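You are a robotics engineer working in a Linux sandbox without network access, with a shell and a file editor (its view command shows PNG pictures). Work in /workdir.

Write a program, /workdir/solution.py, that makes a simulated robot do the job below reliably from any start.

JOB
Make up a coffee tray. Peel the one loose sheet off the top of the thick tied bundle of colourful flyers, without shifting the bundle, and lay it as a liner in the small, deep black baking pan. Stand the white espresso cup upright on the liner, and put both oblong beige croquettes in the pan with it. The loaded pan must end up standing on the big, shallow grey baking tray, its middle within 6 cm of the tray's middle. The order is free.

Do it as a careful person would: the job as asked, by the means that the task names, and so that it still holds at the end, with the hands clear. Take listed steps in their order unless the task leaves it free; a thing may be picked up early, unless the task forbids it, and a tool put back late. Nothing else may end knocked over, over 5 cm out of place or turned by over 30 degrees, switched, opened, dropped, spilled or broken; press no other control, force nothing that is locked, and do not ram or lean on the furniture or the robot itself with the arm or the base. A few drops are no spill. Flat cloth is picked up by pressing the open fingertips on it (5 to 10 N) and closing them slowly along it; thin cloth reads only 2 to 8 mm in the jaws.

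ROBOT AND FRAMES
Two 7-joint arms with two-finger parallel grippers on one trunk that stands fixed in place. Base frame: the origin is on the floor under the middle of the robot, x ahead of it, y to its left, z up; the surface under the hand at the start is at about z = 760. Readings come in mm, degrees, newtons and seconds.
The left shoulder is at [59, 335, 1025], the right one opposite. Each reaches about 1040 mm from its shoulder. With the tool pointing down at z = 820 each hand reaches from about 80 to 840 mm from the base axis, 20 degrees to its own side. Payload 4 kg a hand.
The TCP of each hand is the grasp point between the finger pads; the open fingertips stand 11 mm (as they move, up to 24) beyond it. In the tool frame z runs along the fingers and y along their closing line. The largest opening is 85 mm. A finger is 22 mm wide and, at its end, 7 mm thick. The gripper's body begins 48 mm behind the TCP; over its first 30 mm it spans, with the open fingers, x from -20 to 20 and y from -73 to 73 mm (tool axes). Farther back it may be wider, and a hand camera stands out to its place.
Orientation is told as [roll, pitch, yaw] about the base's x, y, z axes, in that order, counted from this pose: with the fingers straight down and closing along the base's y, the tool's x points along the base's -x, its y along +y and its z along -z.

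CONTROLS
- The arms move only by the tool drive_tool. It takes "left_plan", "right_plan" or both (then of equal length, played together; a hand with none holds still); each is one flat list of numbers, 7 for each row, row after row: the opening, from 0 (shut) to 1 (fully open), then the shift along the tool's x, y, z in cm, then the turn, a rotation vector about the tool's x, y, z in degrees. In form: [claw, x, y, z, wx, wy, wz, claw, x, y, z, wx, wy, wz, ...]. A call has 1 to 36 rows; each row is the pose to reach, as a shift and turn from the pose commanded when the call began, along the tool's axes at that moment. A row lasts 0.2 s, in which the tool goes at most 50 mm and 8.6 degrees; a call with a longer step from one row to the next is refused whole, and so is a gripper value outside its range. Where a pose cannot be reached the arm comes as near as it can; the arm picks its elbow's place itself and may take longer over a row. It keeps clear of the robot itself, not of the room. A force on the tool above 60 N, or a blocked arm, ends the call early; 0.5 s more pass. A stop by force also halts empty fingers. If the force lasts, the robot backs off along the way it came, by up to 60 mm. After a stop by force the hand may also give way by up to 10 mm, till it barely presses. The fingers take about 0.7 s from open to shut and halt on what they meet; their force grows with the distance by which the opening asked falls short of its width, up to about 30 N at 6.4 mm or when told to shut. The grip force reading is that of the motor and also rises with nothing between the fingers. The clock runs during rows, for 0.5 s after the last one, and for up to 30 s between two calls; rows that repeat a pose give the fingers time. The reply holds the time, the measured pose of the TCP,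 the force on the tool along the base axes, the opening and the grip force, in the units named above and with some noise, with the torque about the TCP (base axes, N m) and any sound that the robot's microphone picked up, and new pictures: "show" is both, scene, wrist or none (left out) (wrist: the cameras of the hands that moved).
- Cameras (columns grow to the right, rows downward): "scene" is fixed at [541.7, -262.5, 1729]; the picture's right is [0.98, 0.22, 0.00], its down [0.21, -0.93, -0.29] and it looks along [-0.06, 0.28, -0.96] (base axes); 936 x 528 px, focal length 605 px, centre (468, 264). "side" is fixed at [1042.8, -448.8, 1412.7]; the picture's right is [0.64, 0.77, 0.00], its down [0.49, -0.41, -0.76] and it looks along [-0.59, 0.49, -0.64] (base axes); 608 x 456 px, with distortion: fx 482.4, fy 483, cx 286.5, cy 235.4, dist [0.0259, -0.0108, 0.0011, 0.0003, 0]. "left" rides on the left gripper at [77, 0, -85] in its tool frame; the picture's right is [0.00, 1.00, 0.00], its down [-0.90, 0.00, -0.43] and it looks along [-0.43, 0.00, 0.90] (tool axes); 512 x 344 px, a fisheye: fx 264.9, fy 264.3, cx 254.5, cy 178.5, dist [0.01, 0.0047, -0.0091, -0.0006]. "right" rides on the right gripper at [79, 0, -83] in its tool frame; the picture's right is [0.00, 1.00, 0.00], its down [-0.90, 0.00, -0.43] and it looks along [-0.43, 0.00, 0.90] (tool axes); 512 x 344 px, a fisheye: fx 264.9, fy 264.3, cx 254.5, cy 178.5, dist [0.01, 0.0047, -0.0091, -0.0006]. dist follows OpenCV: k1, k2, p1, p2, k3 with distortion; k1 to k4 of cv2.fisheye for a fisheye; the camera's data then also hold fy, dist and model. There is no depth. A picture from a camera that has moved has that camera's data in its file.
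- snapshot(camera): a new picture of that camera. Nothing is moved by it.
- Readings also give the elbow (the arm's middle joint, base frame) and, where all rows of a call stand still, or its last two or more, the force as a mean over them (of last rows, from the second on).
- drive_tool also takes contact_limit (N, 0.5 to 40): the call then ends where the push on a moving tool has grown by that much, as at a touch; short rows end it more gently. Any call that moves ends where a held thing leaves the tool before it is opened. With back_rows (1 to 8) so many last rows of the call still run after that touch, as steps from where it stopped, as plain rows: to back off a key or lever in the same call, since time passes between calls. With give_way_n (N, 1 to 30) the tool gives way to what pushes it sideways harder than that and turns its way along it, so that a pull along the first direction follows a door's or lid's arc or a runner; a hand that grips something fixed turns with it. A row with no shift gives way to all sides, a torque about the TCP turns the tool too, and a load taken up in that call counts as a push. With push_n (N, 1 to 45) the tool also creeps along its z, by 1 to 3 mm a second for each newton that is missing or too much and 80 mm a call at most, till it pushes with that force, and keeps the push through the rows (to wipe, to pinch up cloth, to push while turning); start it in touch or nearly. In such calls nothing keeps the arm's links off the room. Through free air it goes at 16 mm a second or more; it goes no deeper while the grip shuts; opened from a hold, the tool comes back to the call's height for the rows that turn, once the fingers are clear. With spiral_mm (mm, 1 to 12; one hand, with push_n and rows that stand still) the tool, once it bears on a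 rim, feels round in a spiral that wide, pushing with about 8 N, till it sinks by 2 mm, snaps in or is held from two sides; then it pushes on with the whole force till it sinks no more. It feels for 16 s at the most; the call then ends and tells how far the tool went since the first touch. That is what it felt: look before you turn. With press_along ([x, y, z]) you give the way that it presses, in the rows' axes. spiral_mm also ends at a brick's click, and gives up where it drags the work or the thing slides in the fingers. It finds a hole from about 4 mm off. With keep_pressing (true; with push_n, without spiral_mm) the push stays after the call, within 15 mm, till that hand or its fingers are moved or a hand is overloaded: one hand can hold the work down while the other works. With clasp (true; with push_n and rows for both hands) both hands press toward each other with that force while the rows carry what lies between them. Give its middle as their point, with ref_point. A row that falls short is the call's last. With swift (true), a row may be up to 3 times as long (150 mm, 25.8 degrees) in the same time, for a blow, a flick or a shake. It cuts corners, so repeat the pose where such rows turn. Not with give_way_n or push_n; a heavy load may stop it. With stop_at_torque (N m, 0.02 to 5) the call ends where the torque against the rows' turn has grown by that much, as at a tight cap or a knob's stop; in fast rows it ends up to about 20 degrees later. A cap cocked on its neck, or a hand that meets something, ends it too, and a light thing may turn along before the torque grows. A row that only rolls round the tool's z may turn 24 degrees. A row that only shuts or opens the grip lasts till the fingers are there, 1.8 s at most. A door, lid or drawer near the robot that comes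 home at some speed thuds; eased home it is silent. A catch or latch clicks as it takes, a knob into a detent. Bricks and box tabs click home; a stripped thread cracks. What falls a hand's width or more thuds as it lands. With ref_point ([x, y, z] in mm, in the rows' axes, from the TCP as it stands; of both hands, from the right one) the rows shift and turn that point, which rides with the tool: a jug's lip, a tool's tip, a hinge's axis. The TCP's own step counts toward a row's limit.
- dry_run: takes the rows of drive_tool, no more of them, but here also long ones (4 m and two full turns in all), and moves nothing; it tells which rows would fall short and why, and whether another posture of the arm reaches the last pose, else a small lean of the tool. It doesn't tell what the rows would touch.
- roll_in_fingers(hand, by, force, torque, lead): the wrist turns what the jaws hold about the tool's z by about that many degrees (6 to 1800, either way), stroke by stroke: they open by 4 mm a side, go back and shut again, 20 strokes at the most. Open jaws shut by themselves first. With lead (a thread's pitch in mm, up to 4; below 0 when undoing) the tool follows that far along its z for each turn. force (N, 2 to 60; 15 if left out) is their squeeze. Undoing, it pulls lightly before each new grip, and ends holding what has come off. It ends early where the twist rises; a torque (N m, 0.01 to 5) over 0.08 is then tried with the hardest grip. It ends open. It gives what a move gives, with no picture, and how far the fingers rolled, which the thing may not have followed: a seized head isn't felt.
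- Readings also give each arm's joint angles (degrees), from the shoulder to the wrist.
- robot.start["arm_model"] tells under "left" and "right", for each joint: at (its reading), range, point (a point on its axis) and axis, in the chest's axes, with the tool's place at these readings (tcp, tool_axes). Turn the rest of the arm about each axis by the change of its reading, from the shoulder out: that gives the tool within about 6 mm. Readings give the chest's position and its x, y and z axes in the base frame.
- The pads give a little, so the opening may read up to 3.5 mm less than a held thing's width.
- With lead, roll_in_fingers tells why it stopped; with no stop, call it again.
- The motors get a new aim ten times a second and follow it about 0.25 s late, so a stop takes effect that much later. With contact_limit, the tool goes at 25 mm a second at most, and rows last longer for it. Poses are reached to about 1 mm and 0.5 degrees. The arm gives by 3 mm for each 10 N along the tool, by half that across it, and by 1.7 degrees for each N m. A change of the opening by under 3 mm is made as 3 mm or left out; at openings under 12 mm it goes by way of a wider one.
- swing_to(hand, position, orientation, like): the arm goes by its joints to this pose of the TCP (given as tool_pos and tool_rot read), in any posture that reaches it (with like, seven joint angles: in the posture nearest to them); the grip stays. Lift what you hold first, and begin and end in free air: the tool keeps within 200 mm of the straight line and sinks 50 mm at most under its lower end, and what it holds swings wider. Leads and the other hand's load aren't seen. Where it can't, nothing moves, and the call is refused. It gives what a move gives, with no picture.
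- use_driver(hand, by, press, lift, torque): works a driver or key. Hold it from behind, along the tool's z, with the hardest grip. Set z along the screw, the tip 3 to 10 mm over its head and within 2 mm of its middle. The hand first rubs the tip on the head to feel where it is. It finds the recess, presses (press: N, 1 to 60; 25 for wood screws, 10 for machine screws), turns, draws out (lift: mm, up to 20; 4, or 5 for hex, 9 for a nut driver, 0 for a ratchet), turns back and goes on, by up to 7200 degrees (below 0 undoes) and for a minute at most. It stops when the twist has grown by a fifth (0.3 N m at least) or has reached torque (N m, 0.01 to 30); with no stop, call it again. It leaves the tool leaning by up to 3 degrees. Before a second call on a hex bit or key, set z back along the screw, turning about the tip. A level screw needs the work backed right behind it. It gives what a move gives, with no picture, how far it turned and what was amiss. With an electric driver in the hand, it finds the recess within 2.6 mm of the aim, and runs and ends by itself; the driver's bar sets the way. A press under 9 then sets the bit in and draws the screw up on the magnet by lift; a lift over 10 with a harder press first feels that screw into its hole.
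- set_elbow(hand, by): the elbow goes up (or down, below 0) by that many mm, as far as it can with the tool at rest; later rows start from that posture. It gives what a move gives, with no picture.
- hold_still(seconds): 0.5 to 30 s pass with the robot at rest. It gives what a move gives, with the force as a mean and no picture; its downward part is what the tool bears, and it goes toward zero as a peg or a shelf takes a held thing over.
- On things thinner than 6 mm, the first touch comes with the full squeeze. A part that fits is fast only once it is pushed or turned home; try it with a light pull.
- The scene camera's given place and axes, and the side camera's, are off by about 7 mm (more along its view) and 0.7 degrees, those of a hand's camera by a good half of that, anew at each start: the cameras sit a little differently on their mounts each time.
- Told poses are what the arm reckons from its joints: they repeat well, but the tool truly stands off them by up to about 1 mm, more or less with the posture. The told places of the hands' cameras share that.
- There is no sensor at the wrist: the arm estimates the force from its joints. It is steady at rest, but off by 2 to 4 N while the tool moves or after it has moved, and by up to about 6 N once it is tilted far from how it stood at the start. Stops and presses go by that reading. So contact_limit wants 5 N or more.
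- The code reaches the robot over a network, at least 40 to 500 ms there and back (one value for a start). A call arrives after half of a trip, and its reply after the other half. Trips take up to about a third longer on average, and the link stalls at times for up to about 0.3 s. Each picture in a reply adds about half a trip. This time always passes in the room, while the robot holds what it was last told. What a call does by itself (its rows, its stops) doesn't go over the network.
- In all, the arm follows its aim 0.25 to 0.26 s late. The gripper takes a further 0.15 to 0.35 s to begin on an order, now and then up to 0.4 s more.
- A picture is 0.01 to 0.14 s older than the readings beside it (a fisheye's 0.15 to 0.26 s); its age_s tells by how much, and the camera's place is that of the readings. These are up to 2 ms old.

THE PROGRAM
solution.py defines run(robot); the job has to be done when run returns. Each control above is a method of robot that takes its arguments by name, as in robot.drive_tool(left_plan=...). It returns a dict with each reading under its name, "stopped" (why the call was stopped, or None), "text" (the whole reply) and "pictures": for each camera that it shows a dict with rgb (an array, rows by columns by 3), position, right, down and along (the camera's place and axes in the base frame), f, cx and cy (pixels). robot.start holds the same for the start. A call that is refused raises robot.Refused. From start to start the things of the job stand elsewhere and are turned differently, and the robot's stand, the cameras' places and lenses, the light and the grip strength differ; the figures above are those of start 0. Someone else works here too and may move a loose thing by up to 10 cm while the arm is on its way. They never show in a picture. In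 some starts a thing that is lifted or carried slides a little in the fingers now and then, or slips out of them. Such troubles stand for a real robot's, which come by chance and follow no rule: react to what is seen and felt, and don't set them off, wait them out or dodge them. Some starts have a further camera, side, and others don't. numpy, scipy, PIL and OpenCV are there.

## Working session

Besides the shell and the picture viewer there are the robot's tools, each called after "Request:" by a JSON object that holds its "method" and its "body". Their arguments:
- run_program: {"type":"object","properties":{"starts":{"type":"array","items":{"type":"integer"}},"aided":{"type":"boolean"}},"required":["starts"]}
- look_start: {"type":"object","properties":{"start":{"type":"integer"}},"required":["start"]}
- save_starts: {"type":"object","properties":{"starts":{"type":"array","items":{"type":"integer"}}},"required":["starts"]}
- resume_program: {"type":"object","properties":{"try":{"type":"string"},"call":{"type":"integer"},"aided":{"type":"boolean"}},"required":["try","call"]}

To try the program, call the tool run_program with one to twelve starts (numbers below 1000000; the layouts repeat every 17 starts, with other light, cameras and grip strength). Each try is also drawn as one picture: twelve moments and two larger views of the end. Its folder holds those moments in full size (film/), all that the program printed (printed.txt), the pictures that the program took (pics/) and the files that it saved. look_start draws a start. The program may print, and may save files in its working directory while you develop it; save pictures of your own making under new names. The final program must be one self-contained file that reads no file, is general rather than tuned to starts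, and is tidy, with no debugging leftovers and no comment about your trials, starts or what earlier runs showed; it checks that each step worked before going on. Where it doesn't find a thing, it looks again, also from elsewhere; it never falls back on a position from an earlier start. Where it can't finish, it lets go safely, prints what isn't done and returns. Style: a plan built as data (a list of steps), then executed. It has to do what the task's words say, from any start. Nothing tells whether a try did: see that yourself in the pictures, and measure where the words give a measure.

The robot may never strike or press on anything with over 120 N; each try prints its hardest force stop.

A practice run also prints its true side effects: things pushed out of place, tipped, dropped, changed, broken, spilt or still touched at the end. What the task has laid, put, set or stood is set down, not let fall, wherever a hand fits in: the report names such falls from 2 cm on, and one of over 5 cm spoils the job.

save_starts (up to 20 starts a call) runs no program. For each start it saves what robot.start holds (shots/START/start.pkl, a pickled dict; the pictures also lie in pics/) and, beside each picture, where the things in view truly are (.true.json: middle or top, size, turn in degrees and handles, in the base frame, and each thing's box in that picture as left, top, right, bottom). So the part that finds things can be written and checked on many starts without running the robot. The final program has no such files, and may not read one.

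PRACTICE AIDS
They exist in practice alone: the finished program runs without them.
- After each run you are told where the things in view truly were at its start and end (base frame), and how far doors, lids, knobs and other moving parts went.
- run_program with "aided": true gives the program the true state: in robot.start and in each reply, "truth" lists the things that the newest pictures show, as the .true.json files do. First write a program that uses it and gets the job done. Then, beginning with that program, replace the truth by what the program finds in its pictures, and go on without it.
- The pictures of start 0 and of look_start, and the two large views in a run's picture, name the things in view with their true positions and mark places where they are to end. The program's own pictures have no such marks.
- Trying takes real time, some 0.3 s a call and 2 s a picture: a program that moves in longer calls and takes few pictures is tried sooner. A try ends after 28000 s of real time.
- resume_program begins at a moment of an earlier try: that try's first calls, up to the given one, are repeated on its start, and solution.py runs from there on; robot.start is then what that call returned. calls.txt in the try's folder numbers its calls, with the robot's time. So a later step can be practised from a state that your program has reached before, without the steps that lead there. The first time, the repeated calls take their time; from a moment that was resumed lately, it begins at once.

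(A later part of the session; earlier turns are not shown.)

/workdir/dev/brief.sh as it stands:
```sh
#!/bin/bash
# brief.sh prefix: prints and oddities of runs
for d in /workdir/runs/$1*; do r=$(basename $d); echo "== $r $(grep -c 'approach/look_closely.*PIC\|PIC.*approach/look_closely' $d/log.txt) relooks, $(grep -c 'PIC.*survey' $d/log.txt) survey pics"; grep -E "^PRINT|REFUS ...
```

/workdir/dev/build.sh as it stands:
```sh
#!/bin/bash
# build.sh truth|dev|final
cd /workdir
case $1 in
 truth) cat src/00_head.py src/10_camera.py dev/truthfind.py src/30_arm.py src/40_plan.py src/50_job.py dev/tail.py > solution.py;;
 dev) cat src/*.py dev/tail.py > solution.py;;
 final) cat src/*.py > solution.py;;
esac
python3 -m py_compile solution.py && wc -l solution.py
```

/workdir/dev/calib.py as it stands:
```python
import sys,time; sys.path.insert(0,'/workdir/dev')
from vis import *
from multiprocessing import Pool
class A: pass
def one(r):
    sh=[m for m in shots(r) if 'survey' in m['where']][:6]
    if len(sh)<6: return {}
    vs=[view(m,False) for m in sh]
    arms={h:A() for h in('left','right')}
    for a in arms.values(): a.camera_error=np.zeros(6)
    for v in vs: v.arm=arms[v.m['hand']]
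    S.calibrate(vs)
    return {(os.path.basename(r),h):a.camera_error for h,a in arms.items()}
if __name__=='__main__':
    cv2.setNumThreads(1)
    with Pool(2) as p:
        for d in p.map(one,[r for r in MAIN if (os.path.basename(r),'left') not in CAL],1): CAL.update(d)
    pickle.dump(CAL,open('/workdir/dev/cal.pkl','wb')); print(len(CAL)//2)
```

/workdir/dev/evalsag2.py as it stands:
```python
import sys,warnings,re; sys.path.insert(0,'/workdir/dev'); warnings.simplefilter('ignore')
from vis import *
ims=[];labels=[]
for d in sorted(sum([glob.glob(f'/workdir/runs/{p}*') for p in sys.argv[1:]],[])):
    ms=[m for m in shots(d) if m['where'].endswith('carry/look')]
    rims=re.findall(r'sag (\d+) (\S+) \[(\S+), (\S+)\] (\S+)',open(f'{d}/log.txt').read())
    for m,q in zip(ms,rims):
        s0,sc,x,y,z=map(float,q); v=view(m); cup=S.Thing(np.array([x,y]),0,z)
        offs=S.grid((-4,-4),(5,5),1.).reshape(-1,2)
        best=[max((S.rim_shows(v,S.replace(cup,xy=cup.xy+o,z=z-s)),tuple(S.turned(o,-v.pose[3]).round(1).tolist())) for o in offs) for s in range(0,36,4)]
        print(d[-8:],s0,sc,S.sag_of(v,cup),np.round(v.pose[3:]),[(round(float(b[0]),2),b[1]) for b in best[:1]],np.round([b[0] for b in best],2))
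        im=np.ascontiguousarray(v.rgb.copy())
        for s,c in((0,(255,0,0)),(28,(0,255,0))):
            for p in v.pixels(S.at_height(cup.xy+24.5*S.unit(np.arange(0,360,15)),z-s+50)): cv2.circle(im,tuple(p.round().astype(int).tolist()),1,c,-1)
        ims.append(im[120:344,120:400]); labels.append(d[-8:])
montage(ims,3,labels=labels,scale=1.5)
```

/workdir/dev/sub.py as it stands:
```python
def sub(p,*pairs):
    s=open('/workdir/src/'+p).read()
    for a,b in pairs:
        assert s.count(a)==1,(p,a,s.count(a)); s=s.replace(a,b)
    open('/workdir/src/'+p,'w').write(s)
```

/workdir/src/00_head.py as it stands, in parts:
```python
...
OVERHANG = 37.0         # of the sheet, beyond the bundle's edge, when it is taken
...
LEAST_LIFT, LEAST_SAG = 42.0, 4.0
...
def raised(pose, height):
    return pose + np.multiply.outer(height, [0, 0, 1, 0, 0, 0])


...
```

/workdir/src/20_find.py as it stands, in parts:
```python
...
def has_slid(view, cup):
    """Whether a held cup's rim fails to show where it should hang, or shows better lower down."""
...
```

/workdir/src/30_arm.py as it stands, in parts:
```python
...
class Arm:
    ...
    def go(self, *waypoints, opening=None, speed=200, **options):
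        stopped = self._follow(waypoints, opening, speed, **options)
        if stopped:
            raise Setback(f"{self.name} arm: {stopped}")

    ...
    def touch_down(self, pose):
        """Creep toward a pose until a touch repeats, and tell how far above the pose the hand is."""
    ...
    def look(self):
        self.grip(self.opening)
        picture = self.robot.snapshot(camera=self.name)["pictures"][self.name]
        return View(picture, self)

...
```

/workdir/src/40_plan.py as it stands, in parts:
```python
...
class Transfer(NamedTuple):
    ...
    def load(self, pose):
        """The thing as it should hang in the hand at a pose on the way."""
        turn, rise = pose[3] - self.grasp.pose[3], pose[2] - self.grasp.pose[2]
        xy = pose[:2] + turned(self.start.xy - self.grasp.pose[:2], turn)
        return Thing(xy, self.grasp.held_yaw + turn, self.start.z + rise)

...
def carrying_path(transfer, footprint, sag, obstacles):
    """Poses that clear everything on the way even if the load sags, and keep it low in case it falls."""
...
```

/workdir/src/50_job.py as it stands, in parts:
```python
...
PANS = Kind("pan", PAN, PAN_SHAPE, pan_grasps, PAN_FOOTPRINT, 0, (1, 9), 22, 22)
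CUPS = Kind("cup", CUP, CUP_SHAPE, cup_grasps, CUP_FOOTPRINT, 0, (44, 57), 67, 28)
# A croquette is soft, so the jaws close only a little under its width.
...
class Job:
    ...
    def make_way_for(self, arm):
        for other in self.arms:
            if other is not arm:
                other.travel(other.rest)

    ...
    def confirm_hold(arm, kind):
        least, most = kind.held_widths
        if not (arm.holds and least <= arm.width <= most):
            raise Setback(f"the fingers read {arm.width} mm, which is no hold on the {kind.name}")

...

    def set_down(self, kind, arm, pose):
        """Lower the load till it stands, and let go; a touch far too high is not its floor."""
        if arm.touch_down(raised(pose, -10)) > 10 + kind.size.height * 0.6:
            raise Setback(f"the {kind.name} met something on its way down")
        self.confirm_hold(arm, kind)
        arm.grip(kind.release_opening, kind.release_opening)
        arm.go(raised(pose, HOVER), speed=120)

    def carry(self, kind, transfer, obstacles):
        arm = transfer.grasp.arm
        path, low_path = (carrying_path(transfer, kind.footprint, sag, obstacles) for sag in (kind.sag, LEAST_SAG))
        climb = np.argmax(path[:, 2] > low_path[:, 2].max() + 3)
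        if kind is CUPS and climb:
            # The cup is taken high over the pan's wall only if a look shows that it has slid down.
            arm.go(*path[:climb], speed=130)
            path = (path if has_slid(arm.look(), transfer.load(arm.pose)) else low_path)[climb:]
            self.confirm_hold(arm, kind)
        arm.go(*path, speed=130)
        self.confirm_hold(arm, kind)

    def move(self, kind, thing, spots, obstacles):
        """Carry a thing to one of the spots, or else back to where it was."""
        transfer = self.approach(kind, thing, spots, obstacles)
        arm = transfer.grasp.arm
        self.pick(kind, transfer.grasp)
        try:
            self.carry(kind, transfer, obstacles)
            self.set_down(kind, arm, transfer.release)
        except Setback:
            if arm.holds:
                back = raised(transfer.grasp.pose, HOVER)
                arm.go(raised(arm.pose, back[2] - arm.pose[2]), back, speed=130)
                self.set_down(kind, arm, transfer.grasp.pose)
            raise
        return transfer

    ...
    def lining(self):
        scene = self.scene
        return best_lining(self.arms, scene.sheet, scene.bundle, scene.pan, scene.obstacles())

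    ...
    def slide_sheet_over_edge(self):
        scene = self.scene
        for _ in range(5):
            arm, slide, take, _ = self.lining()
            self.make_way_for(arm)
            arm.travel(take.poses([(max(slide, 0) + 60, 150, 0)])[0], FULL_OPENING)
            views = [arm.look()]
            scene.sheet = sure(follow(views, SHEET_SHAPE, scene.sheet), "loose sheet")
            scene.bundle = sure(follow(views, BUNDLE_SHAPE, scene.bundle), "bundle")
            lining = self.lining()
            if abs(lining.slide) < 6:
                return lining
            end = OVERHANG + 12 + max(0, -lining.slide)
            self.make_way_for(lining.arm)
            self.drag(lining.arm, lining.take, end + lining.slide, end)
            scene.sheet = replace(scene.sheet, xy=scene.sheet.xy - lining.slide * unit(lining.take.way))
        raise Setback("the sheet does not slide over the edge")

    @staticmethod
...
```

```bash
cd /workdir; export OMP_NUM_THREADS=1 OPENBLAS_NUM_THREADS=1; python3 - <<'E'
import sys,glob; sys.path.insert(0,'/workdir/dev')
from sub import sub
sub('50_job.py',('''            if abs(lining.slide) < 6:
                return lining
            end = OVERHANG + 12 + max(0, -lining.slide)
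            self.make_way_for(lining.arm)
''','''            self.make_way_for(lining.arm)
            if abs(lining.slide) < 6:
                return lining
            end = OVERHANG + 12 + max(0, -lining.slide)
'''),('''    def set_down(self, kind, arm, pose):
        """Lower the load till it stands, and let go; a touch far too high is not its floor."""
        if arm.touch_down(raised(pose, -10)) > 10 + kind.size.height * 0.6:
''','''    def set_down(self, kind, arm, pose, sag):
        """Lower the load till it stands, and let go; a touch far too high is not its floor."""
        if arm.touch_down(raised(pose, -10)) - 10 > max(kind.size.height * 0.6, sag + 10):
'''),('''        arm = transfer.grasp.arm
        path, low_path = (carrying_path(transfer, kind.footprint, sag, obstacles) for sag in (kind.sag, LEAST_SAG))
''','''        """Take the load to above its spot, and tell how far it may have slid down."""
        arm, sag = transfer.grasp.arm, kind.sag
        path, low_path = (carrying_path(transfer, kind.footprint, drop, obstacles) for drop in (sag, LEAST_SAG))
'''),('''            path = (path if has_slid(arm.look(), transfer.load(arm.pose)) else low_path)[climb:]
            self.confirm_hold(arm, kind)
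        arm.go(*path, speed=130)
        self.confirm_hold(arm, kind)
''','''            if not has_slid(arm.look(), transfer.load(arm.pose)):
                path, sag = low_path, LEAST_SAG
            self.confirm_hold(arm, kind)
            path = path[climb:]
        arm.go(*path, speed=130)
        self.confirm_hold(arm, kind)
        return sag
'''),('''            self.carry(kind, transfer, obstacles)
            self.set_down(kind, arm, transfer.release)
''','''            sag = self.carry(kind, transfer, obstacles)
            self.set_down(kind, arm, transfer.release, sag)
'''),('''self.set_down(kind, arm, transfer.grasp.pose)''','''self.set_down(kind, arm, transfer.grasp.pose, kind.sag)'''))
E
dev/build.sh dev; python3 dev/calib.py; sed -i 's/print(d\[-8:\],s0,sc,S.sag_of(v,cup)/print(d[-8:],s0,sc,S.has_slid(v,cup)/' dev/evalsag2.py; python3 dev/evalsag2.py 034_start133 034_start132 | cut -c1-200
```

```text
1473 solution.py
112
start132 0.0 0.0 False [-109.   -0.    0.] [(1.0, (1.2, 2.6))] [1.   0.02 0.25 0.18 0.25 0.21 0.22 0.2  0.26]
start133 30.0 0.0 True [-148.    7.    4.] [(0.25, (-5.5, -1.3))] [0.25 0.36 0.41 0.46 0.5  0.49 0.44 0.56 0.53]
start133 0.0 0.0 False [-123.    4.    7.] [(0.87, (1.7, 1.1))] [0.87 0.11 0.35 0.37 0.28 0.35 0.42 0.46 0.47]
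```

View /workdir/dev/s.jpg

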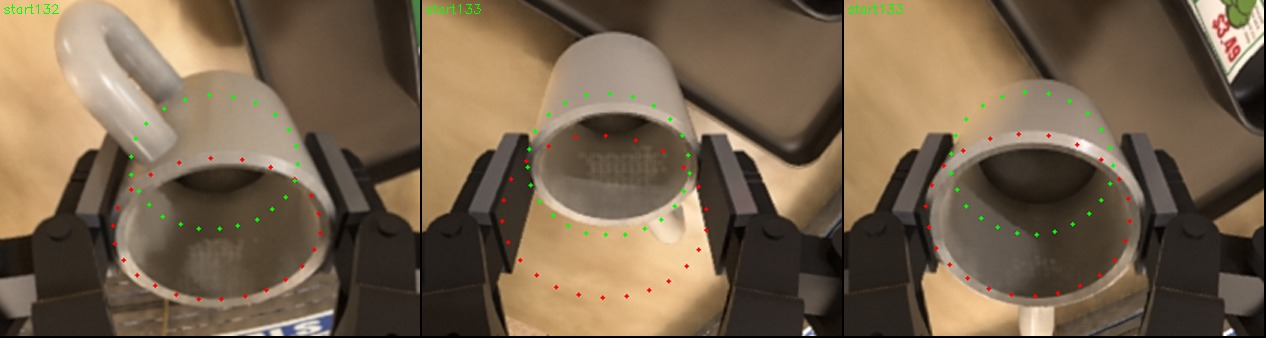

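```bash
cd /workdir; sed -i 's/(44, 57), 67, 28)/(44, 57), 67, 31)/' src/50_job.py; grep -n "^CUPS" src/50_job.py; dev/build.sh dev
```

```text
18:CUPS = Kind("cup", CUP, CUP_SHAPE, cup_grasps, CUP_FOOTPRINT, 0, (44, 57), 67, 31)
1473 solution.py
```

Request:
{"method": "run_program", "body": {"starts": [132,133,141,142,143,144,145,146,147,148,149,150]}}

```text
start 132: the program ran to its end; ended at 332 s after 153 calls; force stops 0; side effects: none; picture: runs/035_start132/film.png
truly, at the start (base frame, mm): coupon flyer middle [400.0, -220.0, 816.0], its own corners [[356.0, -325.0, 816.0], [465.0, -314.0, 816.0], [444.0, -115.0, 816.0], [335.0, -126.0, 816.0]], 100% lying open; baking pan middle [410.0, 240.0, 780.0], turned 0.0 degrees; espresso cup middle [426.0, 4.0, 785.0], turned 103.0 degrees; croquette middle [627.0, -140.0, 771.0], turned -101.0 degrees; croquette middle [721.0, -241.0, 773.0], turned -94.0 degrees; baking tray middle [687.0, 49.0, 770.0], turned 0.0 degrees; tied bundle of flyers middle [420.0, -220.0, 788.0], turned 0.0 degrees; tortilla press lever middle [646.0, 540.0, 806.0], turned to -0.0 degrees (shut 0.0, open 105.0); flour canister middle [750.0, 400.0, 815.0], turned 90.0 degrees; tortilla press middle [628.0, 540.0, 795.0], turned 90.0 degrees; table rag middle [383.0, 523.0, 764.0], its own corners [[320.0, 586.0, 761.0], [319.0, 579.0, 762.0], [323.0, 580.0, 764.0], [331.0, 584.0, 765.0]], 29% lying open; masa ball middle [902.0, 406.0, 788.0], turned -90.0 degrees
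truly, at the end (base frame, mm): coupon flyer middle [662.0, 45.0, 771.0], its own corners [[760.0, -5.0, 768.0], [758.0, 105.0, 768.0], [565.0, 94.0, 791.0], [566.0, -15.0, 780.0]], 100% lying open; baking pan middle [662.0, 48.0, 784.0], turned 90.0 degrees; espresso cup middle [688.0, 68.0, 793.0], turned 109.0 degrees; croquette middle [620.0, 15.0, 779.0], turned -118.0 degrees; croquette middle [620.0, 88.0, 781.0], turned -180.0 degrees; baking tray middle [687.0, 49.0, 770.0], turned 0.0 degrees; table rag middle [383.0, 523.0, 764.0], its own corners [[320.0, 586.0, 761.0], [319.0, 579.0, 762.0], [323.0, 580.0, 764.0], [331.0, 584.0, 765.0]], 29% lying open; tortilla press lever middle [646.0, 540.0, 806.0], turned to -0.0 degrees (shut 0.0, open 105.0); tortilla press middle [628.0, 540.0, 795.0], turned 90.0 degrees; kitchen scale middle [630.0, -440.0, 769.0], turned 90.0 degrees; tied bundle of flyers middle [420.0, -220.0, 788.0], turned 0.0 degrees; kitchen scale tare button middle [716.0, -385.0, 779.0], slid to -0.0 (shut 0.0, open 2.0); flour canister middle [750.0, 400.0, 815.0], turned 90.0 degrees
truly, parts that move: tortilla press lever turns from 0 (shut) to 105 (open) degrees: -0 at the start, -0 to -0 on the way, -0 at the end; kitchen scale tare button slides from 0 (shut) to 2 (open) mm: -0 at the start, -0 to -0 on the way, -0 at the end; citrus press lever turns from 0 (shut) to 105 (open) degrees: -0 at the start, -0 to -0 on the way, -0 at the end

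start 133: the program ran to its end; ended at 279 s after 139 calls; force stops 0; side effects: none; picture: runs/035_start133/film.png
truly, at the start (base frame, mm): coupon flyer middle [400.0, -270.0, 816.0], its own corners [[356.0, -375.0, 816.0], [465.0, -364.0, 816.0], [444.0, -165.0, 816.0], [335.0, -176.0, 816.0]], 100% lying open; baking pan middle [452.0, 268.0, 780.0], turned 62.0 degrees; espresso cup middle [372.0, -61.0, 785.0], turned -117.0 degrees; croquette middle [642.0, -345.0, 771.0], turned -23.0 degrees; croquette middle [627.0, -223.0, 773.0], turned -74.0 degrees; baking tray middle [687.0, -1.0, 770.0], turned 0.0 degrees; tied bundle of flyers middle [420.0, -270.0, 788.0], turned 0.0 degrees; table rag middle [383.0, 473.0, 764.0], its own corners [[320.0, 536.0, 761.0], [319.0, 529.0, 762.0], [323.0, 530.0, 764.0], [331.0, 534.0, 765.0]], 29% lying open; flour canister middle [750.0, 350.0, 815.0], turned 90.0 degrees; tortilla press lever middle [646.0, 490.0, 806.0], turned to -0.0 degrees (shut 0.0, open 105.0); tortilla press middle [628.0, 490.0, 795.0], turned 90.0 degrees; kitchen scale middle [630.0, -490.0, 769.0], turned 90.0 degrees; kitchen scale tare button middle [716.0, -435.0, 779.0], slid to -0.0 (shut 0.0, open 2.0); oil dish middle [780.0, -400.0, 778.0], turned -90.0 degrees; pastry brush middle [865.0, -290.0, 766.0], turned -90.0 degrees
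truly, at the end (base frame, mm): coupon flyer middle [666.0, -2.0, 771.0], its own corners [[571.0, 53.0, 789.0], [572.0, -57.0, 786.0], [765.0, -58.0, 768.0], [765.0, 52.0, 768.0]], 100% lying open; baking pan middle [668.0, -1.0, 784.0], turned 90.0 degrees; espresso cup middle [699.0, -20.0, 793.0], turned -122.0 degrees; croquette middle [628.0, 27.0, 779.0], turned -47.0 degrees; croquette middle [625.0, -36.0, 780.0], turned -30.0 degrees; baking tray middle [687.0, -1.0, 770.0], turned 0.0 degrees; table rag middle [383.0, 473.0, 764.0], its own corners [[320.0, 536.0, 761.0], [319.0, 529.0, 762.0], [323.0, 530.0, 764.0], [331.0, 534.0, 765.0]], 29% lying open; tied bundle of flyers middle [420.0, -270.0, 788.0], turned 0.0 degrees; tortilla press lever middle [646.0, 490.0, 806.0], turned to -0.0 degrees (shut 0.0, open 105.0); tortilla press middle [628.0, 490.0, 795.0], turned 90.0 degrees; kitchen scale middle [630.0, -490.0, 769.0], turned 90.0 degrees; kitchen scale tare button middle [716.0, -435.0, 779.0], slid to -0.0 (shut 0.0, open 2.0); corn mill crank middle [649.0, 770.0, 850.0], turned to -0.0 degrees (shut 0.0, open 360.0); flour canister middle [750.0, 350.0, 815.0], turned 90.0 degrees
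truly, parts that move: tortilla press lever turns from 0 (shut) to 105 (open) degrees: -0 at the start, -0 to -0 on the way, -0 at the end; kitchen scale tare button slides from 0 (shut) to 2 (open) mm: -0 at the start, -0 to -0 on the way, -0 at the end; corn mill crank turns from 0 (shut) to 360 (open) degrees: -0 at the start, -0 to -0 on the way, -0 at the end; citrus press lever turns from 0 (shut) to 105 (open) degrees: -0 at the start, -0 to -0 on the way, -0 at the end

start 141: the program ran to its end; ended at 350 s after 154 calls; force stops 0; side effects: none; picture: runs/035_start141/film.png
truly, at the start (base frame, mm): coupon flyer middle [500.0, -220.0, 816.0], its own corners [[456.0, -325.0, 816.0], [565.0, -314.0, 816.0], [544.0, -115.0, 816.0], [435.0, -126.0, 816.0]], 100% lying open; baking pan middle [498.0, 321.0, 780.0], turned -11.0 degrees; espresso cup middle [481.0, -26.0, 785.0], turned 161.0 degrees; croquette middle [806.0, -134.0, 771.0], turned -46.0 degrees; croquette middle [893.0, -261.0, 773.0], turned -141.0 degrees; baking tray middle [787.0, 49.0, 770.0], turned 0.0 degrees; tied bundle of flyers middle [520.0, -220.0, 788.0], turned 0.0 degrees; table rag middle [483.0, 523.0, 764.0], its own corners [[420.0, 586.0, 761.0], [419.0, 579.0, 762.0], [423.0, 579.0, 764.0], [431.0, 584.0, 765.0]], 29% lying open; flour canister middle [850.0, 400.0, 815.0], turned 90.0 degrees; tortilla press lever middle [746.0, 540.0, 806.0], turned to -0.0 degrees (shut 0.0, open 105.0); tortilla press middle [728.0, 540.0, 795.0], turned 90.0 degrees
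truly, at the end (base frame, mm): coupon flyer middle [764.0, 51.0, 771.0], its own corners [[670.0, 107.0, 787.0], [670.0, -3.0, 790.0], [864.0, -4.0, 768.0], [864.0, 106.0, 768.0]], 100% lying open; baking pan middle [767.0, 49.0, 784.0], turned -90.0 degrees; espresso cup middle [791.0, 54.0, 793.0], turned 165.0 degrees; croquette middle [724.0, 19.0, 779.0], turned -15.0 degrees; croquette middle [715.0, 88.0, 781.0], turned -150.0 degrees; baking tray middle [787.0, 49.0, 770.0], turned 0.0 degrees; table rag middle [483.0, 523.0, 764.0], its own corners [[420.0, 586.0, 761.0], [419.0, 579.0, 762.0], [423.0, 579.0, 764.0], [431.0, 584.0, 765.0]], 29% lying open; tied bundle of flyers middle [520.0, -220.0, 788.0], turned 0.0 degrees; tortilla press middle [728.0, 540.0, 795.0], turned 90.0 degrees; tortilla press lever middle [746.0, 540.0, 806.0], turned to -0.0 degrees (shut 0.0, open 105.0); kitchen scale middle [730.0, -440.0, 769.0], turned 90.0 degrees
truly, parts that move: tortilla press lever turns from 0 (shut) to 105 (open) degrees: -0 at the start, -0 to -0 on the way, -0 at the end; kitchen scale tare button slides from 0 (shut) to 2 (open) mm: -0 at the start, -0 to -0 on the way, -0 at the end; citrus press lever turns from 0 (shut) to 105 (open) degrees: -0 at the start, -0 to -0 on the way, -0 at the end

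start 142: the program ran to its end; ended at 299 s after 153 calls; force stops 0; side effects: none; picture: runs/035_start142/film.png
truly, at the start (base frame, mm): coupon flyer middle [500.0, -220.0, 816.0], its own corners [[456.0, -325.0, 816.0], [565.0, -314.0, 816.0], [544.0, -115.0, 816.0], [435.0, -126.0, 816.0]], 100% lying open; baking pan middle [533.0, 311.0, 780.0], turned 0.0 degrees; espresso cup middle [520.0, 120.0, 785.0], turned 138.0 degrees; croquette middle [699.0, -148.0, 771.0], turned 86.0 degrees; croquette middle [790.0, -135.0, 773.0], turned -174.0 degrees; baking tray middle [787.0, 49.0, 770.0], turned 0.0 degrees; tied bundle of flyers middle [520.0, -220.0, 788.0], turned 0.0 degrees; table rag middle [483.0, 523.0, 764.0], its own corners [[420.0, 586.0, 761.0], [419.0, 579.0, 762.0], [423.0, 579.0, 764.0], [431.0, 584.0, 765.0]], 29% lying open
truly, at the end (base frame, mm): coupon flyer middle [765.0, 51.0, 771.0], its own corners [[672.0, 109.0, 787.0], [672.0, -1.0, 793.0], [863.0, -6.0, 768.0], [866.0, 104.0, 768.0]], 100% lying open; baking pan middle [769.0, 49.0, 784.0], turned -90.0 degrees; espresso cup middle [795.0, 56.0, 793.0], turned 149.0 degrees; croquette middle [726.0, 18.0, 779.0], turned -28.0 degrees; croquette middle [716.0, 82.0, 780.0], turned -149.0 degrees; baking tray middle [787.0, 49.0, 770.0], turned 0.0 degrees; table rag middle [483.0, 523.0, 764.0], its own corners [[420.0, 586.0, 761.0], [419.0, 579.0, 762.0], [423.0, 579.0, 764.0], [431.0, 584.0, 765.0]], 29% lying open; tied bundle of flyers middle [520.0, -220.0, 788.0], turned 0.0 degrees; tortilla press middle [728.0, 540.0, 795.0], turned 90.0 degrees; tortilla press lever middle [746.0, 540.0, 806.0], turned to -0.0 degrees (shut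 0.0, open 105.0); kitchen scale middle [730.0, -440.0, 769.0], turned 90.0 degrees
truly, parts that move: tortilla press lever turns from 0 (shut) to 105 (open) degrees: -0 at the start, -0 to -0 on the way, -0 at the end; kitchen scale tare button slides from 0 (shut) to 2 (open) mm: -0 at the start, -0 to -0 on the way, -0 at the end; citrus press lever turns from 0 (shut) to 105 (open) degrees: -0 at the start, -0 to -0 on the way, -0 at the end

start 143: the program ran to its end; ended at 301 s after 141 calls; force stops 0; side effects: none; picture: runs/035_start143/film.png
truly, at the start (base frame, mm): coupon flyer middle [450.0, -220.0, 816.0], its own corners [[406.0, -325.0, 816.0], [515.0, -314.0, 816.0], [494.0, -115.0, 816.0], [385.0, -126.0, 816.0]], 100% lying open; baking pan middle [563.0, 282.0, 780.0], turned -91.0 degrees; espresso cup middle [446.0, 12.0, 785.0], turned -29.0 degrees; croquette middle [680.0, -177.0, 771.0], turned 139.0 degrees; croquette middle [746.0, -151.0, 773.0], turned 83.0 degrees; baking tray middle [737.0, 49.0, 770.0], turned 0.0 degrees; tied bundle of flyers middle [470.0, -220.0, 788.0], turned 0.0 degrees; table rag middle [433.0, 523.0, 764.0], its own corners [[370.0, 586.0, 761.0], [369.0, 579.0, 762.0], [373.0, 579.0, 764.0], [381.0, 584.0, 765.0]], 29% lying open; tortilla press lever middle [696.0, 540.0, 806.0], turned to -0.0 degrees (shut 0.0, open 105.0); kitchen scale middle [680.0, -440.0, 769.0], turned 90.0 degrees; tortilla press middle [678.0, 540.0, 795.0], turned 90.0 degrees; kitchen scale tare button middle [766.0, -385.0, 779.0], slid to -0.0 (shut 0.0, open 2.0); flour canister middle [800.0, 400.0, 815.0], turned 90.0 degrees; oil dish middle [830.0, -350.0, 778.0], turned -90.0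 degrees
truly, at the end (base frame, mm): coupon flyer middle [715.0, 48.0, 771.0], its own corners [[621.0, 103.0, 790.0], [621.0, -7.0, 789.0], [815.0, -6.0, 768.0], [814.0, 104.0, 768.0]], 100% lying open; baking pan middle [718.0, 49.0, 784.0], turned -90.0 degrees; espresso cup middle [767.0, 32.0, 793.0], turned -60.0 degrees; croquette middle [677.0, 86.0, 779.0], turned -137.0 degrees; croquette middle [678.0, 19.0, 781.0], turned 77.0 degrees; baking tray middle [737.0, 49.0, 770.0], turned 0.0 degrees; table rag middle [433.0, 523.0, 764.0], its own corners [[370.0, 586.0, 761.0], [369.0, 579.0, 762.0], [373.0, 579.0, 764.0], [381.0, 584.0, 765.0]], 29% lying open; tied bundle of flyers middle [470.0, -220.0, 788.0], turned 0.0 degrees; tortilla press lever middle [696.0, 540.0, 806.0], turned to -0.0 degrees (shut 0.0, open 105.0); tortilla press middle [678.0, 540.0, 795.0], turned 90.0 degrees; kitchen scale middle [680.0, -440.0, 769.0], turned 90.0 degrees
truly, parts that move: tortilla press lever turns from 0 (shut) to 105 (open) degrees: -0 at the start, -0 to -0 on the way, -0 at the end; kitchen scale tare button slides from 0 (shut) to 2 (open) mm: -0 at the start, -0 to -0 on the way, -0 at the end; citrus press lever turns from 0 (shut) to 105 (open) degrees: -0 at the start, -0 to -0 on the way, -0 at the end

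start 144: the program ran to its end; ended at 279 s after 140 calls; force stops 0; side effects: none; picture: runs/035_start144/film.png
truly, at the start (base frame, mm): coupon flyer middle [450.0, -220.0, 816.0], its own corners [[406.0, -325.0, 816.0], [515.0, -314.0, 816.0], [494.0, -115.0, 816.0], [385.0, -126.0, 816.0]], 100% lying open; baking pan middle [431.0, 208.0, 780.0], turned 91.0 degrees; espresso cup middle [494.0, -3.0, 785.0], turned 175.0 degrees; croquette middle [772.0, -228.0, 771.0], turned 66.0 degrees; croquette middle [703.0, -139.0, 773.0], turned -43.0 degrees; baking tray middle [737.0, 50.0, 770.0], turned 0.0 degrees; tied bundle of flyers middle [470.0, -220.0, 788.0], turned 0.0 degrees; table rag middle [433.0, 523.0, 764.0], its own corners [[370.0, 586.0, 761.0], [369.0, 579.0, 762.0], [373.0, 580.0, 764.0], [381.0, 584.0, 765.0]], 29% lying open; tortilla press lever middle [696.0, 540.0, 806.0], turned to -0.0 degrees (shut 0.0, open 105.0); tortilla press middle [678.0, 540.0, 795.0], turned 90.0 degrees; flour canister middle [800.0, 400.0, 815.0], turned 90.0 degrees
truly, at the end (base frame, mm): coupon flyer middle [715.0, 46.0, 771.0], its own corners [[620.0, 101.0, 789.0], [621.0, -9.0, 791.0], [814.0, -9.0, 768.0], [814.0, 101.0, 768.0]], 100% lying open; baking pan middle [717.0, 49.0, 784.0], turned 90.0 degrees; espresso cup middle [739.0, 48.0, 793.0], turned 180.0 degrees; croquette middle [666.0, 78.0, 779.0], turned -2.0 degrees; croquette middle [675.0, 6.0, 781.0], turned -89.0 degrees; baking tray middle [737.0, 50.0, 770.0], turned 0.0 degrees; table rag middle [433.0, 523.0, 764.0], its own corners [[370.0, 586.0, 761.0], [369.0, 579.0, 762.0], [373.0, 580.0, 764.0], [381.0, 584.0, 765.0]], 29% lying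 open; tied bundle of flyers middle [470.0, -220.0, 788.0], turned 0.0 degrees; tortilla press lever middle [696.0, 540.0, 806.0], turned to -0.0 degrees (shut 0.0, open 105.0); tortilla press middle [678.0, 540.0, 795.0], turned 90.0 degrees; kitchen scale middle [680.0, -440.0, 769.0], turned 90.0 degrees
truly, parts that move: tortilla press lever turns from 0 (shut) to 105 (open) degrees: -0 at the start, -0 to -0 on the way, -0 at the end; kitchen scale tare button slides from 0 (shut) to 2 (open) mm: -0 at the start, -0 to -0 on the way, -0 at the end; citrus press lever turns from 0 (shut) to 105 (open) degrees: -0 at the start, -0 to -0 on the way, -0 at the end

start 145: the program ran to its end; ended at 287 s after 142 calls; force stops 0; side effects: none; picture: runs/035_start145/film.png
truly, at the start (base frame, mm): coupon flyer middle [450.0, -220.0, 816.0], its own corners [[406.0, -325.0, 816.0], [515.0, -314.0, 816.0], [494.0, -115.0, 816.0], [385.0, -126.0, 816.0]], 100% lying open; baking pan middle [460.0, 240.0, 780.0], turned 0.0 degrees; espresso cup middle [460.0, 70.0, 785.0], turned 88.0 degrees; croquette middle [703.0, -306.0, 771.0], turned -52.0 degrees; croquette middle [764.0, -148.0, 773.0], turned -116.0 degrees; baking tray middle [707.0, 106.0, 770.0], turned 87.0 degrees; tied bundle of flyers middle [470.0, -220.0, 788.0], turned 0.0 degrees; table rag middle [433.0, 523.0, 764.0], its own corners [[370.0, 586.0, 761.0], [369.0, 579.0, 762.0], [373.0, 580.0, 764.0], [381.0, 584.0, 765.0]], 29% lying open; tortilla press lever middle [696.0, 540.0, 806.0], turned to -0.0 degrees (shut 0.0, open 105.0); tortilla press middle [678.0, 540.0, 795.0], turned 90.0 degrees; flour canister middle [800.0, 400.0, 815.0], turned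 90.0 degrees
truly, at the end (base frame, mm): coupon flyer middle [694.0, 108.0, 771.0], its own corners [[604.0, 171.0, 790.0], [600.0, 62.0, 796.0], [788.0, 45.0, 768.0], [797.0, 154.0, 768.0]], 100% lying open; baking pan middle [698.0, 107.0, 784.0], turned 88.0 degrees; espresso cup middle [728.0, 121.0, 793.0], turned 115.0 degrees; croquette middle [655.0, 79.0, 779.0], turned -20.0 degrees; croquette middle [657.0, 136.0, 781.0], turned -152.0 degrees; baking tray middle [707.0, 106.0, 770.0], turned 87.0 degrees; table rag middle [433.0, 523.0, 764.0], its own corners [[370.0, 586.0, 761.0], [369.0, 579.0, 762.0], [373.0, 580.0, 764.0], [381.0, 584.0, 765.0]], 29% lying open; tied bundle of flyers middle [470.0, -220.0, 788.0], turned 0.0 degrees; tortilla press lever middle [696.0, 540.0, 806.0], turned to -0.0 degrees (shut 0.0, open 105.0); tortilla press middle [678.0, 540.0, 795.0], turned 90.0 degrees; kitchen scale middle [680.0, -440.0, 769.0], turned 90.0 degrees
truly, parts that move: tortilla press lever turns from 0 (shut) to 105 (open) degrees: -0 at the start, -0 to -0 on the way, -0 at the end; kitchen scale tare button slides from 0 (shut) to 2 (open) mm: -0 at the start, -0 to -0 on the way, -0 at the end; citrus press lever turns from 0 (shut) to 105 (open) degrees: -0 at the start, -0 to -0 on the way, -0 at the end

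start 146: the program ran to its end; ended at 274 s after 139 calls; force stops 0; side effects: none; picture: runs/035_start146/film.png
truly, at the start (base frame, mm): coupon flyer middle [450.0, -270.0, 816.0], its own corners [[406.0, -375.0, 816.0], [515.0, -364.0, 816.0], [494.0, -165.0, 816.0], [385.0, -176.0, 816.0]], 100% lying open; baking pan middle [471.0, 296.0, 780.0], turned 93.0 degrees; espresso cup middle [474.0, -85.0, 785.0], turned -9.0 degrees; croquette middle [663.0, -341.0, 771.0], turned -110.0 degrees; croquette middle [706.0, -201.0, 773.0], turned -112.0 degrees; baking tray middle [737.0, -1.0, 770.0], turned 0.0 degrees; tied bundle of flyers middle [470.0, -270.0, 788.0], turned 0.0 degrees; table rag middle [433.0, 473.0, 764.0], its own corners [[370.0, 536.0, 761.0], [369.0, 529.0, 762.0], [373.0, 529.0, 764.0], [381.0, 534.0, 765.0]], 29% lying open; flour canister middle [800.0, 350.0, 815.0], turned 90.0 degrees; kitchen scale middle [680.0, -490.0, 769.0], turned 90.0 degrees; kitchen scale tare button middle [766.0, -435.0, 779.0], slid to -0.0 (shut 0.0, open 2.0); tortilla press lever middle [696.0, 490.0, 806.0], turned to -0.0 degrees (shut 0.0, open 105.0); tortilla press middle [678.0, 490.0, 795.0], turned 90.0 degrees
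truly, at the end (base frame, mm): coupon flyer middle [713.0, -5.0, 771.0], its own corners [[618.0, 50.0, 791.0], [619.0, -60.0, 790.0], [813.0, -59.0, 768.0], [812.0, 51.0, 768.0]], 100% lying open; baking pan middle [715.0, -3.0, 784.0], turned -90.0 degrees; espresso cup middle [757.0, 9.0, 793.0], turned 48.0 degrees; croquette middle [675.0, 36.0, 779.0], turned -178.0 degrees; croquette middle [676.0, -35.0, 781.0], turned -119.0 degrees; baking tray middle [737.0, -1.0, 770.0], turned 0.0 degrees; table rag middle [433.0, 473.0, 764.0], its own corners [[370.0, 536.0, 761.0], [369.0, 529.0, 762.0], [373.0, 529.0, 764.0], [381.0, 534.0, 765.0]], 29% lying open; tied bundle of flyers middle [470.0, -270.0, 788.0], turned 0.0 degrees; tortilla press lever middle [696.0, 490.0, 806.0], turned to -0.0 degrees (shut 0.0, open 105.0); tortilla press middle [678.0, 490.0, 795.0], turned 90.0 degrees; kitchen scale middle [680.0, -490.0, 769.0], turned 90.0 degrees
truly, parts that move: kitchen scale tare button slides from 0 (shut) to 2 (open) mm: -0 at the start, -0 to -0 on the way, -0 at the end; tortilla press lever turns from 0 (shut) to 105 (open) degrees: -0 at the start, -0 to -0 on the way, -0 at the end; citrus press lever turns from 0 (shut) to 105 (open) degrees: -0 at the start, -0 to -0 on the way, -0 at the end

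start 147: the program ran to its end; ended at 318 s after 155 calls; force stops 0; side effects: none; picture: runs/035_start147/film.png
truly, at the start (base frame, mm): coupon flyer middle [450.0, -220.0, 816.0], its own corners [[406.0, -325.0, 816.0], [515.0, -314.0, 816.0], [494.0, -115.0, 816.0], [385.0, -126.0, 816.0]], 100% lying open; baking pan middle [527.0, 325.0, 780.0], turned 79.0 degrees; espresso cup middle [501.0, -34.0, 785.0], turned 91.0 degrees; croquette middle [754.0, -295.0, 771.0], turned 82.0 degrees; croquette middle [681.0, -166.0, 773.0], turned -43.0 degrees; baking tray middle [737.0, 49.0, 770.0], turned 0.0 degrees; tied bundle of flyers middle [470.0, -220.0, 788.0], turned 0.0 degrees; table rag middle [433.0, 523.0, 764.0], its own corners [[370.0, 586.0, 761.0], [369.0, 579.0, 762.0], [373.0, 579.0, 764.0], [381.0, 584.0, 765.0]], 29% lying open; flour canister middle [800.0, 400.0, 815.0], turned 90.0 degrees; tortilla press lever middle [696.0, 540.0, 806.0], turned to -0.0 degrees (shut 0.0, open 105.0); tortilla press middle [678.0, 540.0, 795.0], turned 90.0 degrees
truly, at the end (base frame, mm): coupon flyer middle [708.0, 49.0, 771.0], its own corners [[614.0, 104.0, 791.0], [614.0, -6.0, 792.0], [808.0, -6.0, 768.0], [808.0, 104.0, 768.0]], 100% lying open; baking pan middle [711.0, 48.0, 784.0], turned 90.0 degrees; espresso cup middle [747.0, 66.0, 793.0], turned 92.0 degrees; croquette middle [668.0, 79.0, 779.0], turned 152.0 degrees; croquette middle [671.0, 17.0, 781.0], turned -28.0 degrees; baking tray middle [737.0, 49.0, 770.0], turned 0.0 degrees; table rag middle [433.0, 523.0, 764.0], its own corners [[370.0, 586.0, 761.0], [369.0, 579.0, 762.0], [373.0, 579.0, 764.0], [381.0, 584.0, 765.0]], 29% lying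 open; tied bundle of flyers middle [470.0, -220.0, 788.0], turned 0.0 degrees; tortilla press lever middle [696.0, 540.0, 806.0], turned to -0.0 degrees (shut 0.0, open 105.0); tortilla press middle [678.0, 540.0, 795.0], turned 90.0 degrees; kitchen scale middle [680.0, -440.0, 769.0], turned 90.0 degrees
truly, parts that move: tortilla press lever turns from 0 (shut) to 105 (open) degrees: -0 at the start, -0 to -0 on the way, -0 at the end; kitchen scale tare button slides from 0 (shut) to 2 (open) mm: -0 at the start, -0 to -0 on the way, -0 at the end; citrus press lever turns from 0 (shut) to 105 (open) degrees: -0 at the start, -0 to -0 on the way, -0 at the end

start 148: the program ran to its end; ended at 302 s after 141 calls; force stops 0; side effects: none; picture: runs/035_start148/film.png
truly, at the start (base frame, mm): coupon flyer middle [400.0, -270.0, 816.0], its own corners [[356.0, -375.0, 816.0], [465.0, -364.0, 816.0], [444.0, -165.0, 816.0], [335.0, -176.0, 816.0]], 100% lying open; baking pan middle [387.0, 155.0, 780.0], turned 90.0 degrees; espresso cup middle [415.0, -24.0, 785.0], turned 106.0 degrees; croquette middle [667.0, -208.0, 771.0], turned -73.0 degrees; croquette middle [689.0, -351.0, 773.0], turned 119.0 degrees; baking tray middle [687.0, -1.0, 770.0], turned 0.0 degrees; tied bundle of flyers middle [420.0, -270.0, 788.0], turned 0.0 degrees; flour canister middle [750.0, 350.0, 815.0], turned 90.0 degrees; kitchen scale middle [630.0, -490.0, 769.0], turned 90.0 degrees; kitchen scale tare button middle [716.0, -435.0, 779.0], slid to -0.0 (shut 0.0, open 2.0); tortilla press lever middle [646.0, 490.0, 806.0], turned to -0.0 degrees (shut 0.0, open 105.0); tortilla press middle [628.0, 490.0, 795.0], turned 90.0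 degrees; table rag middle [383.0, 473.0, 764.0], its own corners [[320.0, 536.0, 761.0], [319.0, 529.0, 762.0], [323.0, 530.0, 764.0], [331.0, 534.0, 765.0]], 29% lying open; oil dish middle [780.0, -400.0, 778.0], turned -90.0 degrees; sifting bowl middle [922.0, 150.0, 790.0], turned -90.0 degrees
truly, at the end (base frame, mm): coupon flyer middle [668.0, -5.0, 771.0], its own corners [[574.0, 49.0, 791.0], [573.0, -61.0, 790.0], [767.0, -60.0, 768.0], [767.0, 50.0, 768.0]], 100% lying open; baking pan middle [670.0, -1.0, 784.0], turned 90.0 degrees; espresso cup middle [700.0, 8.0, 793.0], turned 135.0 degrees; croquette middle [629.0, -33.0, 780.0], turned -108.0 degrees; croquette middle [624.0, 40.0, 780.0], turned 133.0 degrees; baking tray middle [687.0, -1.0, 770.0], turned 0.0 degrees; table rag middle [383.0, 473.0, 764.0], its own corners [[320.0, 536.0, 761.0], [319.0, 529.0, 762.0], [323.0, 530.0, 764.0], [331.0, 534.0, 765.0]], 29% lying open; tied bundle of flyers middle [420.0, -270.0, 788.0], turned 0.0 degrees; tortilla press lever middle [646.0, 490.0, 806.0], turned to -0.0 degrees (shut 0.0, open 105.0); tortilla press middle [628.0, 490.0, 795.0], turned 90.0 degrees; kitchen scale middle [630.0, -490.0, 769.0], turned 90.0 degrees; kitchen scale tare button middle [716.0, -435.0, 779.0], slid to -0.0 (shut 0.0, open 2.0); corn mill crank middle [649.0, 770.0, 850.0], turned to -0.0 degrees (shut 0.0, open 360.0); flour canister middle [750.0, 350.0, 815.0], turned 90.0 degrees
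truly, parts that move: kitchen scale tare button slides from 0 (shut) to 2 (open) mm: -0 at the start, -0 to -0 on the way, -0 at the end; tortilla press lever turns from 0 (shut) to 105 (open) degrees: -0 at the start, -0 to -0 on the way, -0 at the end; corn mill crank turns from 0 (shut) to 360 (open) degrees: -0 at the start, -0 to -0 on the way, -0 at the end; citrus press lever turns from 0 (shut) to 105 (open) degrees: -0 at the start, -0 to -0 on the way, -0 at the end

start 149: the program ran to its end; ended at 309 s after 141 calls; force stops 0; side effects: none; picture: runs/035_start149/film.png
truly, at the start (base frame, mm): coupon flyer middle [400.0, -220.0, 816.0], its own corners [[356.0, -325.0, 816.0], [465.0, -314.0, 816.0], [444.0, -115.0, 816.0], [335.0, -126.0, 816.0]], 100% lying open; baking pan middle [410.0, 240.0, 780.0], turned 0.0 degrees; espresso cup middle [426.0, 4.0, 785.0], turned 103.0 degrees; croquette middle [627.0, -140.0, 771.0], turned -101.0 degrees; croquette middle [721.0, -241.0, 773.0], turned -94.0 degrees; baking tray middle [687.0, 49.0, 770.0], turned 0.0 degrees; tied bundle of flyers middle [420.0, -220.0, 788.0], turned 0.0 degrees; kitchen scale tare button middle [716.0, -385.0, 779.0], slid to -0.0 (shut 0.0, open 2.0); kitchen scale middle [630.0, -440.0, 769.0], turned 90.0 degrees; tortilla press lever middle [646.0, 540.0, 806.0], turned to -0.0 degrees (shut 0.0, open 105.0); table rag middle [383.0, 523.0, 764.0], its own corners [[320.0, 586.0, 761.0], [319.0, 579.0, 762.0], [323.0, 580.0, 764.0], [331.0, 584.0, 765.0]], 29% lying open; flour canister middle [750.0, 400.0, 815.0], turned 90.0 degrees; oil dish middle [780.0, -350.0, 778.0], turned -90.0 degrees; tortilla press middle [628.0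, 540.0, 795.0], turned 90.0 degrees; pastry brush middle [865.0, -240.0, 766.0], turned -90.0 degrees
truly, at the end (base frame, mm): coupon flyer middle [667.0, 48.0, 771.0], its own corners [[767.0, -6.0, 768.0], [766.0, 104.0, 768.0], [572.0, 103.0, 790.0], [573.0, -7.0, 792.0]], 100% lying open; baking pan middle [670.0, 50.0, 784.0], turned 90.0 degrees; espresso cup middle [706.0, 68.0, 793.0], turned 102.0 degrees; croquette middle [628.0, 17.0, 779.0], turned -103.0 degrees; croquette middle [630.0, 88.0, 781.0], turned -119.0 degrees; baking tray middle [687.0, 49.0, 770.0], turned 0.0 degrees; table rag middle [383.0, 523.0, 764.0], its own corners [[320.0, 586.0, 761.0], [319.0, 579.0, 762.0], [323.0, 580.0, 764.0], [331.0, 584.0, 765.0]], 29% lying open; tortilla press lever middle [646.0, 540.0, 806.0], turned to -0.0 degrees (shut 0.0, open 105.0); tortilla press middle [628.0, 540.0, 795.0], turned 90.0 degrees; kitchen scale middle [630.0, -440.0, 769.0], turned 90.0 degrees; tied bundle of flyers middle [420.0, -220.0, 788.0], turned 0.0 degrees; kitchen scale tare button middle [716.0, -385.0, 779.0], slid to -0.0 (shut 0.0, open 2.0); flour canister middle [750.0, 400.0, 815.0], turned 90.0 degrees
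truly, parts that move: kitchen scale tare button slides from 0 (shut) to 2 (open) mm: -0 at the start, -0 to -0 on the way, -0 at the end; tortilla press lever turns from 0 (shut) to 105 (open) degrees: -0 at the start, -0 to -0 on the way, -0 at the end; citrus press lever turns from 0 (shut) to 105 (open) degrees: -0 at the start, -0 to -0 on the way, -0 at the end

start 150: the program ran to its end; ended at 283 s after 139 calls; force stops 0; side effects: none; picture: runs/035_start150/film.png
truly, at the start (base frame, mm): coupon flyer middle [400.0, -270.0, 816.0], its own corners [[356.0, -375.0, 816.0], [465.0, -364.0, 816.0], [444.0, -165.0, 816.0], [335.0, -176.0, 816.0]], 100% lying open; baking pan middle [452.0, 268.0, 780.0], turned 62.0 degrees; espresso cup middle [372.0, -61.0, 785.0], turned -117.0 degrees; croquette middle [642.0, -345.0, 771.0], turned -23.0 degrees; croquette middle [627.0, -223.0, 773.0], turned -74.0 degrees; baking tray middle [687.0, -1.0, 770.0], turned 0.0 degrees; tied bundle of flyers middle [420.0, -270.0, 788.0], turned 0.0 degrees; flour canister middle [750.0, 350.0, 815.0], turned 90.0 degrees; tortilla press lever middle [646.0, 490.0, 806.0], turned to -0.0 degrees (shut 0.0, open 105.0); table rag middle [383.0, 473.0, 764.0], its own corners [[320.0, 536.0, 761.0], [319.0, 529.0, 762.0], [323.0, 530.0, 764.0], [331.0, 534.0, 765.0]], 29% lying open; tortilla press middle [628.0, 490.0, 795.0], turned 90.0 degrees
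truly, at the end (base frame, mm): coupon flyer middle [666.0, 0.0, 771.0], its own corners [[571.0, 57.0, 787.0], [571.0, -52.0, 791.0], [764.0, -57.0, 769.0], [765.0, 53.0, 768.0]], 100% lying open; baking pan middle [668.0, -1.0, 784.0], turned 90.0 degrees; espresso cup middle [697.0, -17.0, 793.0], turned -121.0 degrees; croquette middle [639.0, 27.0, 779.0], turned -46.0 degrees; croquette middle [628.0, -31.0, 781.0], turned -30.0 degrees; baking tray middle [687.0, -1.0, 770.0], turned 0.0 degrees; table rag middle [383.0, 473.0, 764.0], its own corners [[320.0, 536.0, 761.0], [319.0, 529.0, 762.0], [323.0, 530.0, 764.0], [331.0, 534.0, 765.0]], 29% lying open; tied bundle of flyers middle [420.0, -270.0, 788.0], turned 0.0 degrees; tortilla press lever middle [646.0, 490.0, 806.0], turned to -0.0 degrees (shut 0.0, open 105.0); tortilla press middle [628.0, 490.0, 795.0], turned 90.0 degrees; kitchen scale middle [630.0, -490.0, 769.0], turned 90.0 degrees; kitchen scale tare button middle [716.0, -435.0, 779.0], slid to -0.0 (shut 0.0, open 2.0); corn mill crank middle [649.0, 770.0, 850.0], turned to -0.0 degrees (shut 0.0, open 360.0); flour canister middle [750.0, 350.0, 815.0], turned 90.0 degrees
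truly, parts that move: tortilla press lever turns from 0 (shut) to 105 (open) degrees: -0 at the start, -0 to -0 on the way, -0 at the end; corn mill crank turns from 0 (shut) to 360 (open) degrees: -0 at the start, -0 to -0 on the way, -0 at the end; kitchen scale tare button slides from 0 (shut) to 2 (open) mm: -0 at the start, -0 to -0 on the way, -0 at the end; citrus press lever turns from 0 (shut) to 105 (open) degrees: -0 at the start, -0 to -0 on the way, -0 at the end
```

```bash
cd /workdir; dev/brief.sh 035 | grep -v " 0 relooks, 6"; for r in 035_start132 035_start141 035_start142 035_start147 034_start129 034_start131; do echo == $r; grep -B2 -A8 "approach/look_closely.*play" runs/$r/log.txt | grep "follow" | head -3; done; grep -h " sag " runs/035*/log.txt | awk '{print $2}' | tr '\n' ' '; grep -h "^cpu" runs/035*/log.txt | tr '\n' ' '
```

```text
== 035_start132 2 relooks, 6 survey pics
== 035_start141 2 relooks, 6 survey pics
== 035_start142 2 relooks, 6 survey pics
== 035_start147 2 relooks, 6 survey pics
== 035_start132
    follow pan [410,239 y90 s0.92] -> None
    follow pan [410,239 y90 s0.92] -> [383,190 y91 s0.95]
    follow pan [383,190 y91 s0.95] -> [383,190 y90 s0.89]
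== 035_start141
    follow pan [497,321 y79 s0.90] -> [506,292 y80 s0.98]
    follow pan [497,321 y79 s0.90] -> [507,293 y80 s0.98]
    follow pan [507,293 y80 s0.98] -> [507,292 y80 s0.91]
== 035_start142
    follow cup [534,108 y139 s0.89] -> [476,26 y296 s0.84]
    follow cup [534,108 y139 s0.89] -> [477,27 y147 s0.91]
    follow cup [477,27 y147 s0.91] -> [477,27 y147 s0.95]
== 035_start147
    follow pan [529,326 y-11 s0.91] -> [605,330 y168 s0.99]
    follow pan [529,326 y-11 s0.91] -> [603,329 y168 s0.94]
    follow pan [603,329 y168 s0.94] -> [604,331 y168 s0.96]
== 034_start129
    follow pan [469,297 y4 s0.88] -> None
    follow pan [469,297 y4 s0.88] -> [544,242 y4 s0.91]
    follow pan [544,242 y4 s0.91] -> [544,243 y4 s0.88]
== 034_start131
    follow pan [386,155 y-1 s0.72] -> [386,156 y0 s0.52]
    follow pan [386,155 y-1 s0.72] -> [386,155 y-1 s0.90]
    follow pan [386,155 y-1 s0.90] -> [386,156 y-1 s0.78]
0 0 0 0 0 0 0 0 0 0 0 0 cpu 21.370468088 cpu 20.023729377 cpu 22.985613925 cpu 24.466177144 cpu 20.306020862 cpu 21.452478332 cpu 19.027063811 cpu 20.672400094 cpu 21.502473947 cpu 22.995192121 cpu 20.242142815 cpu 17.846168196 
```

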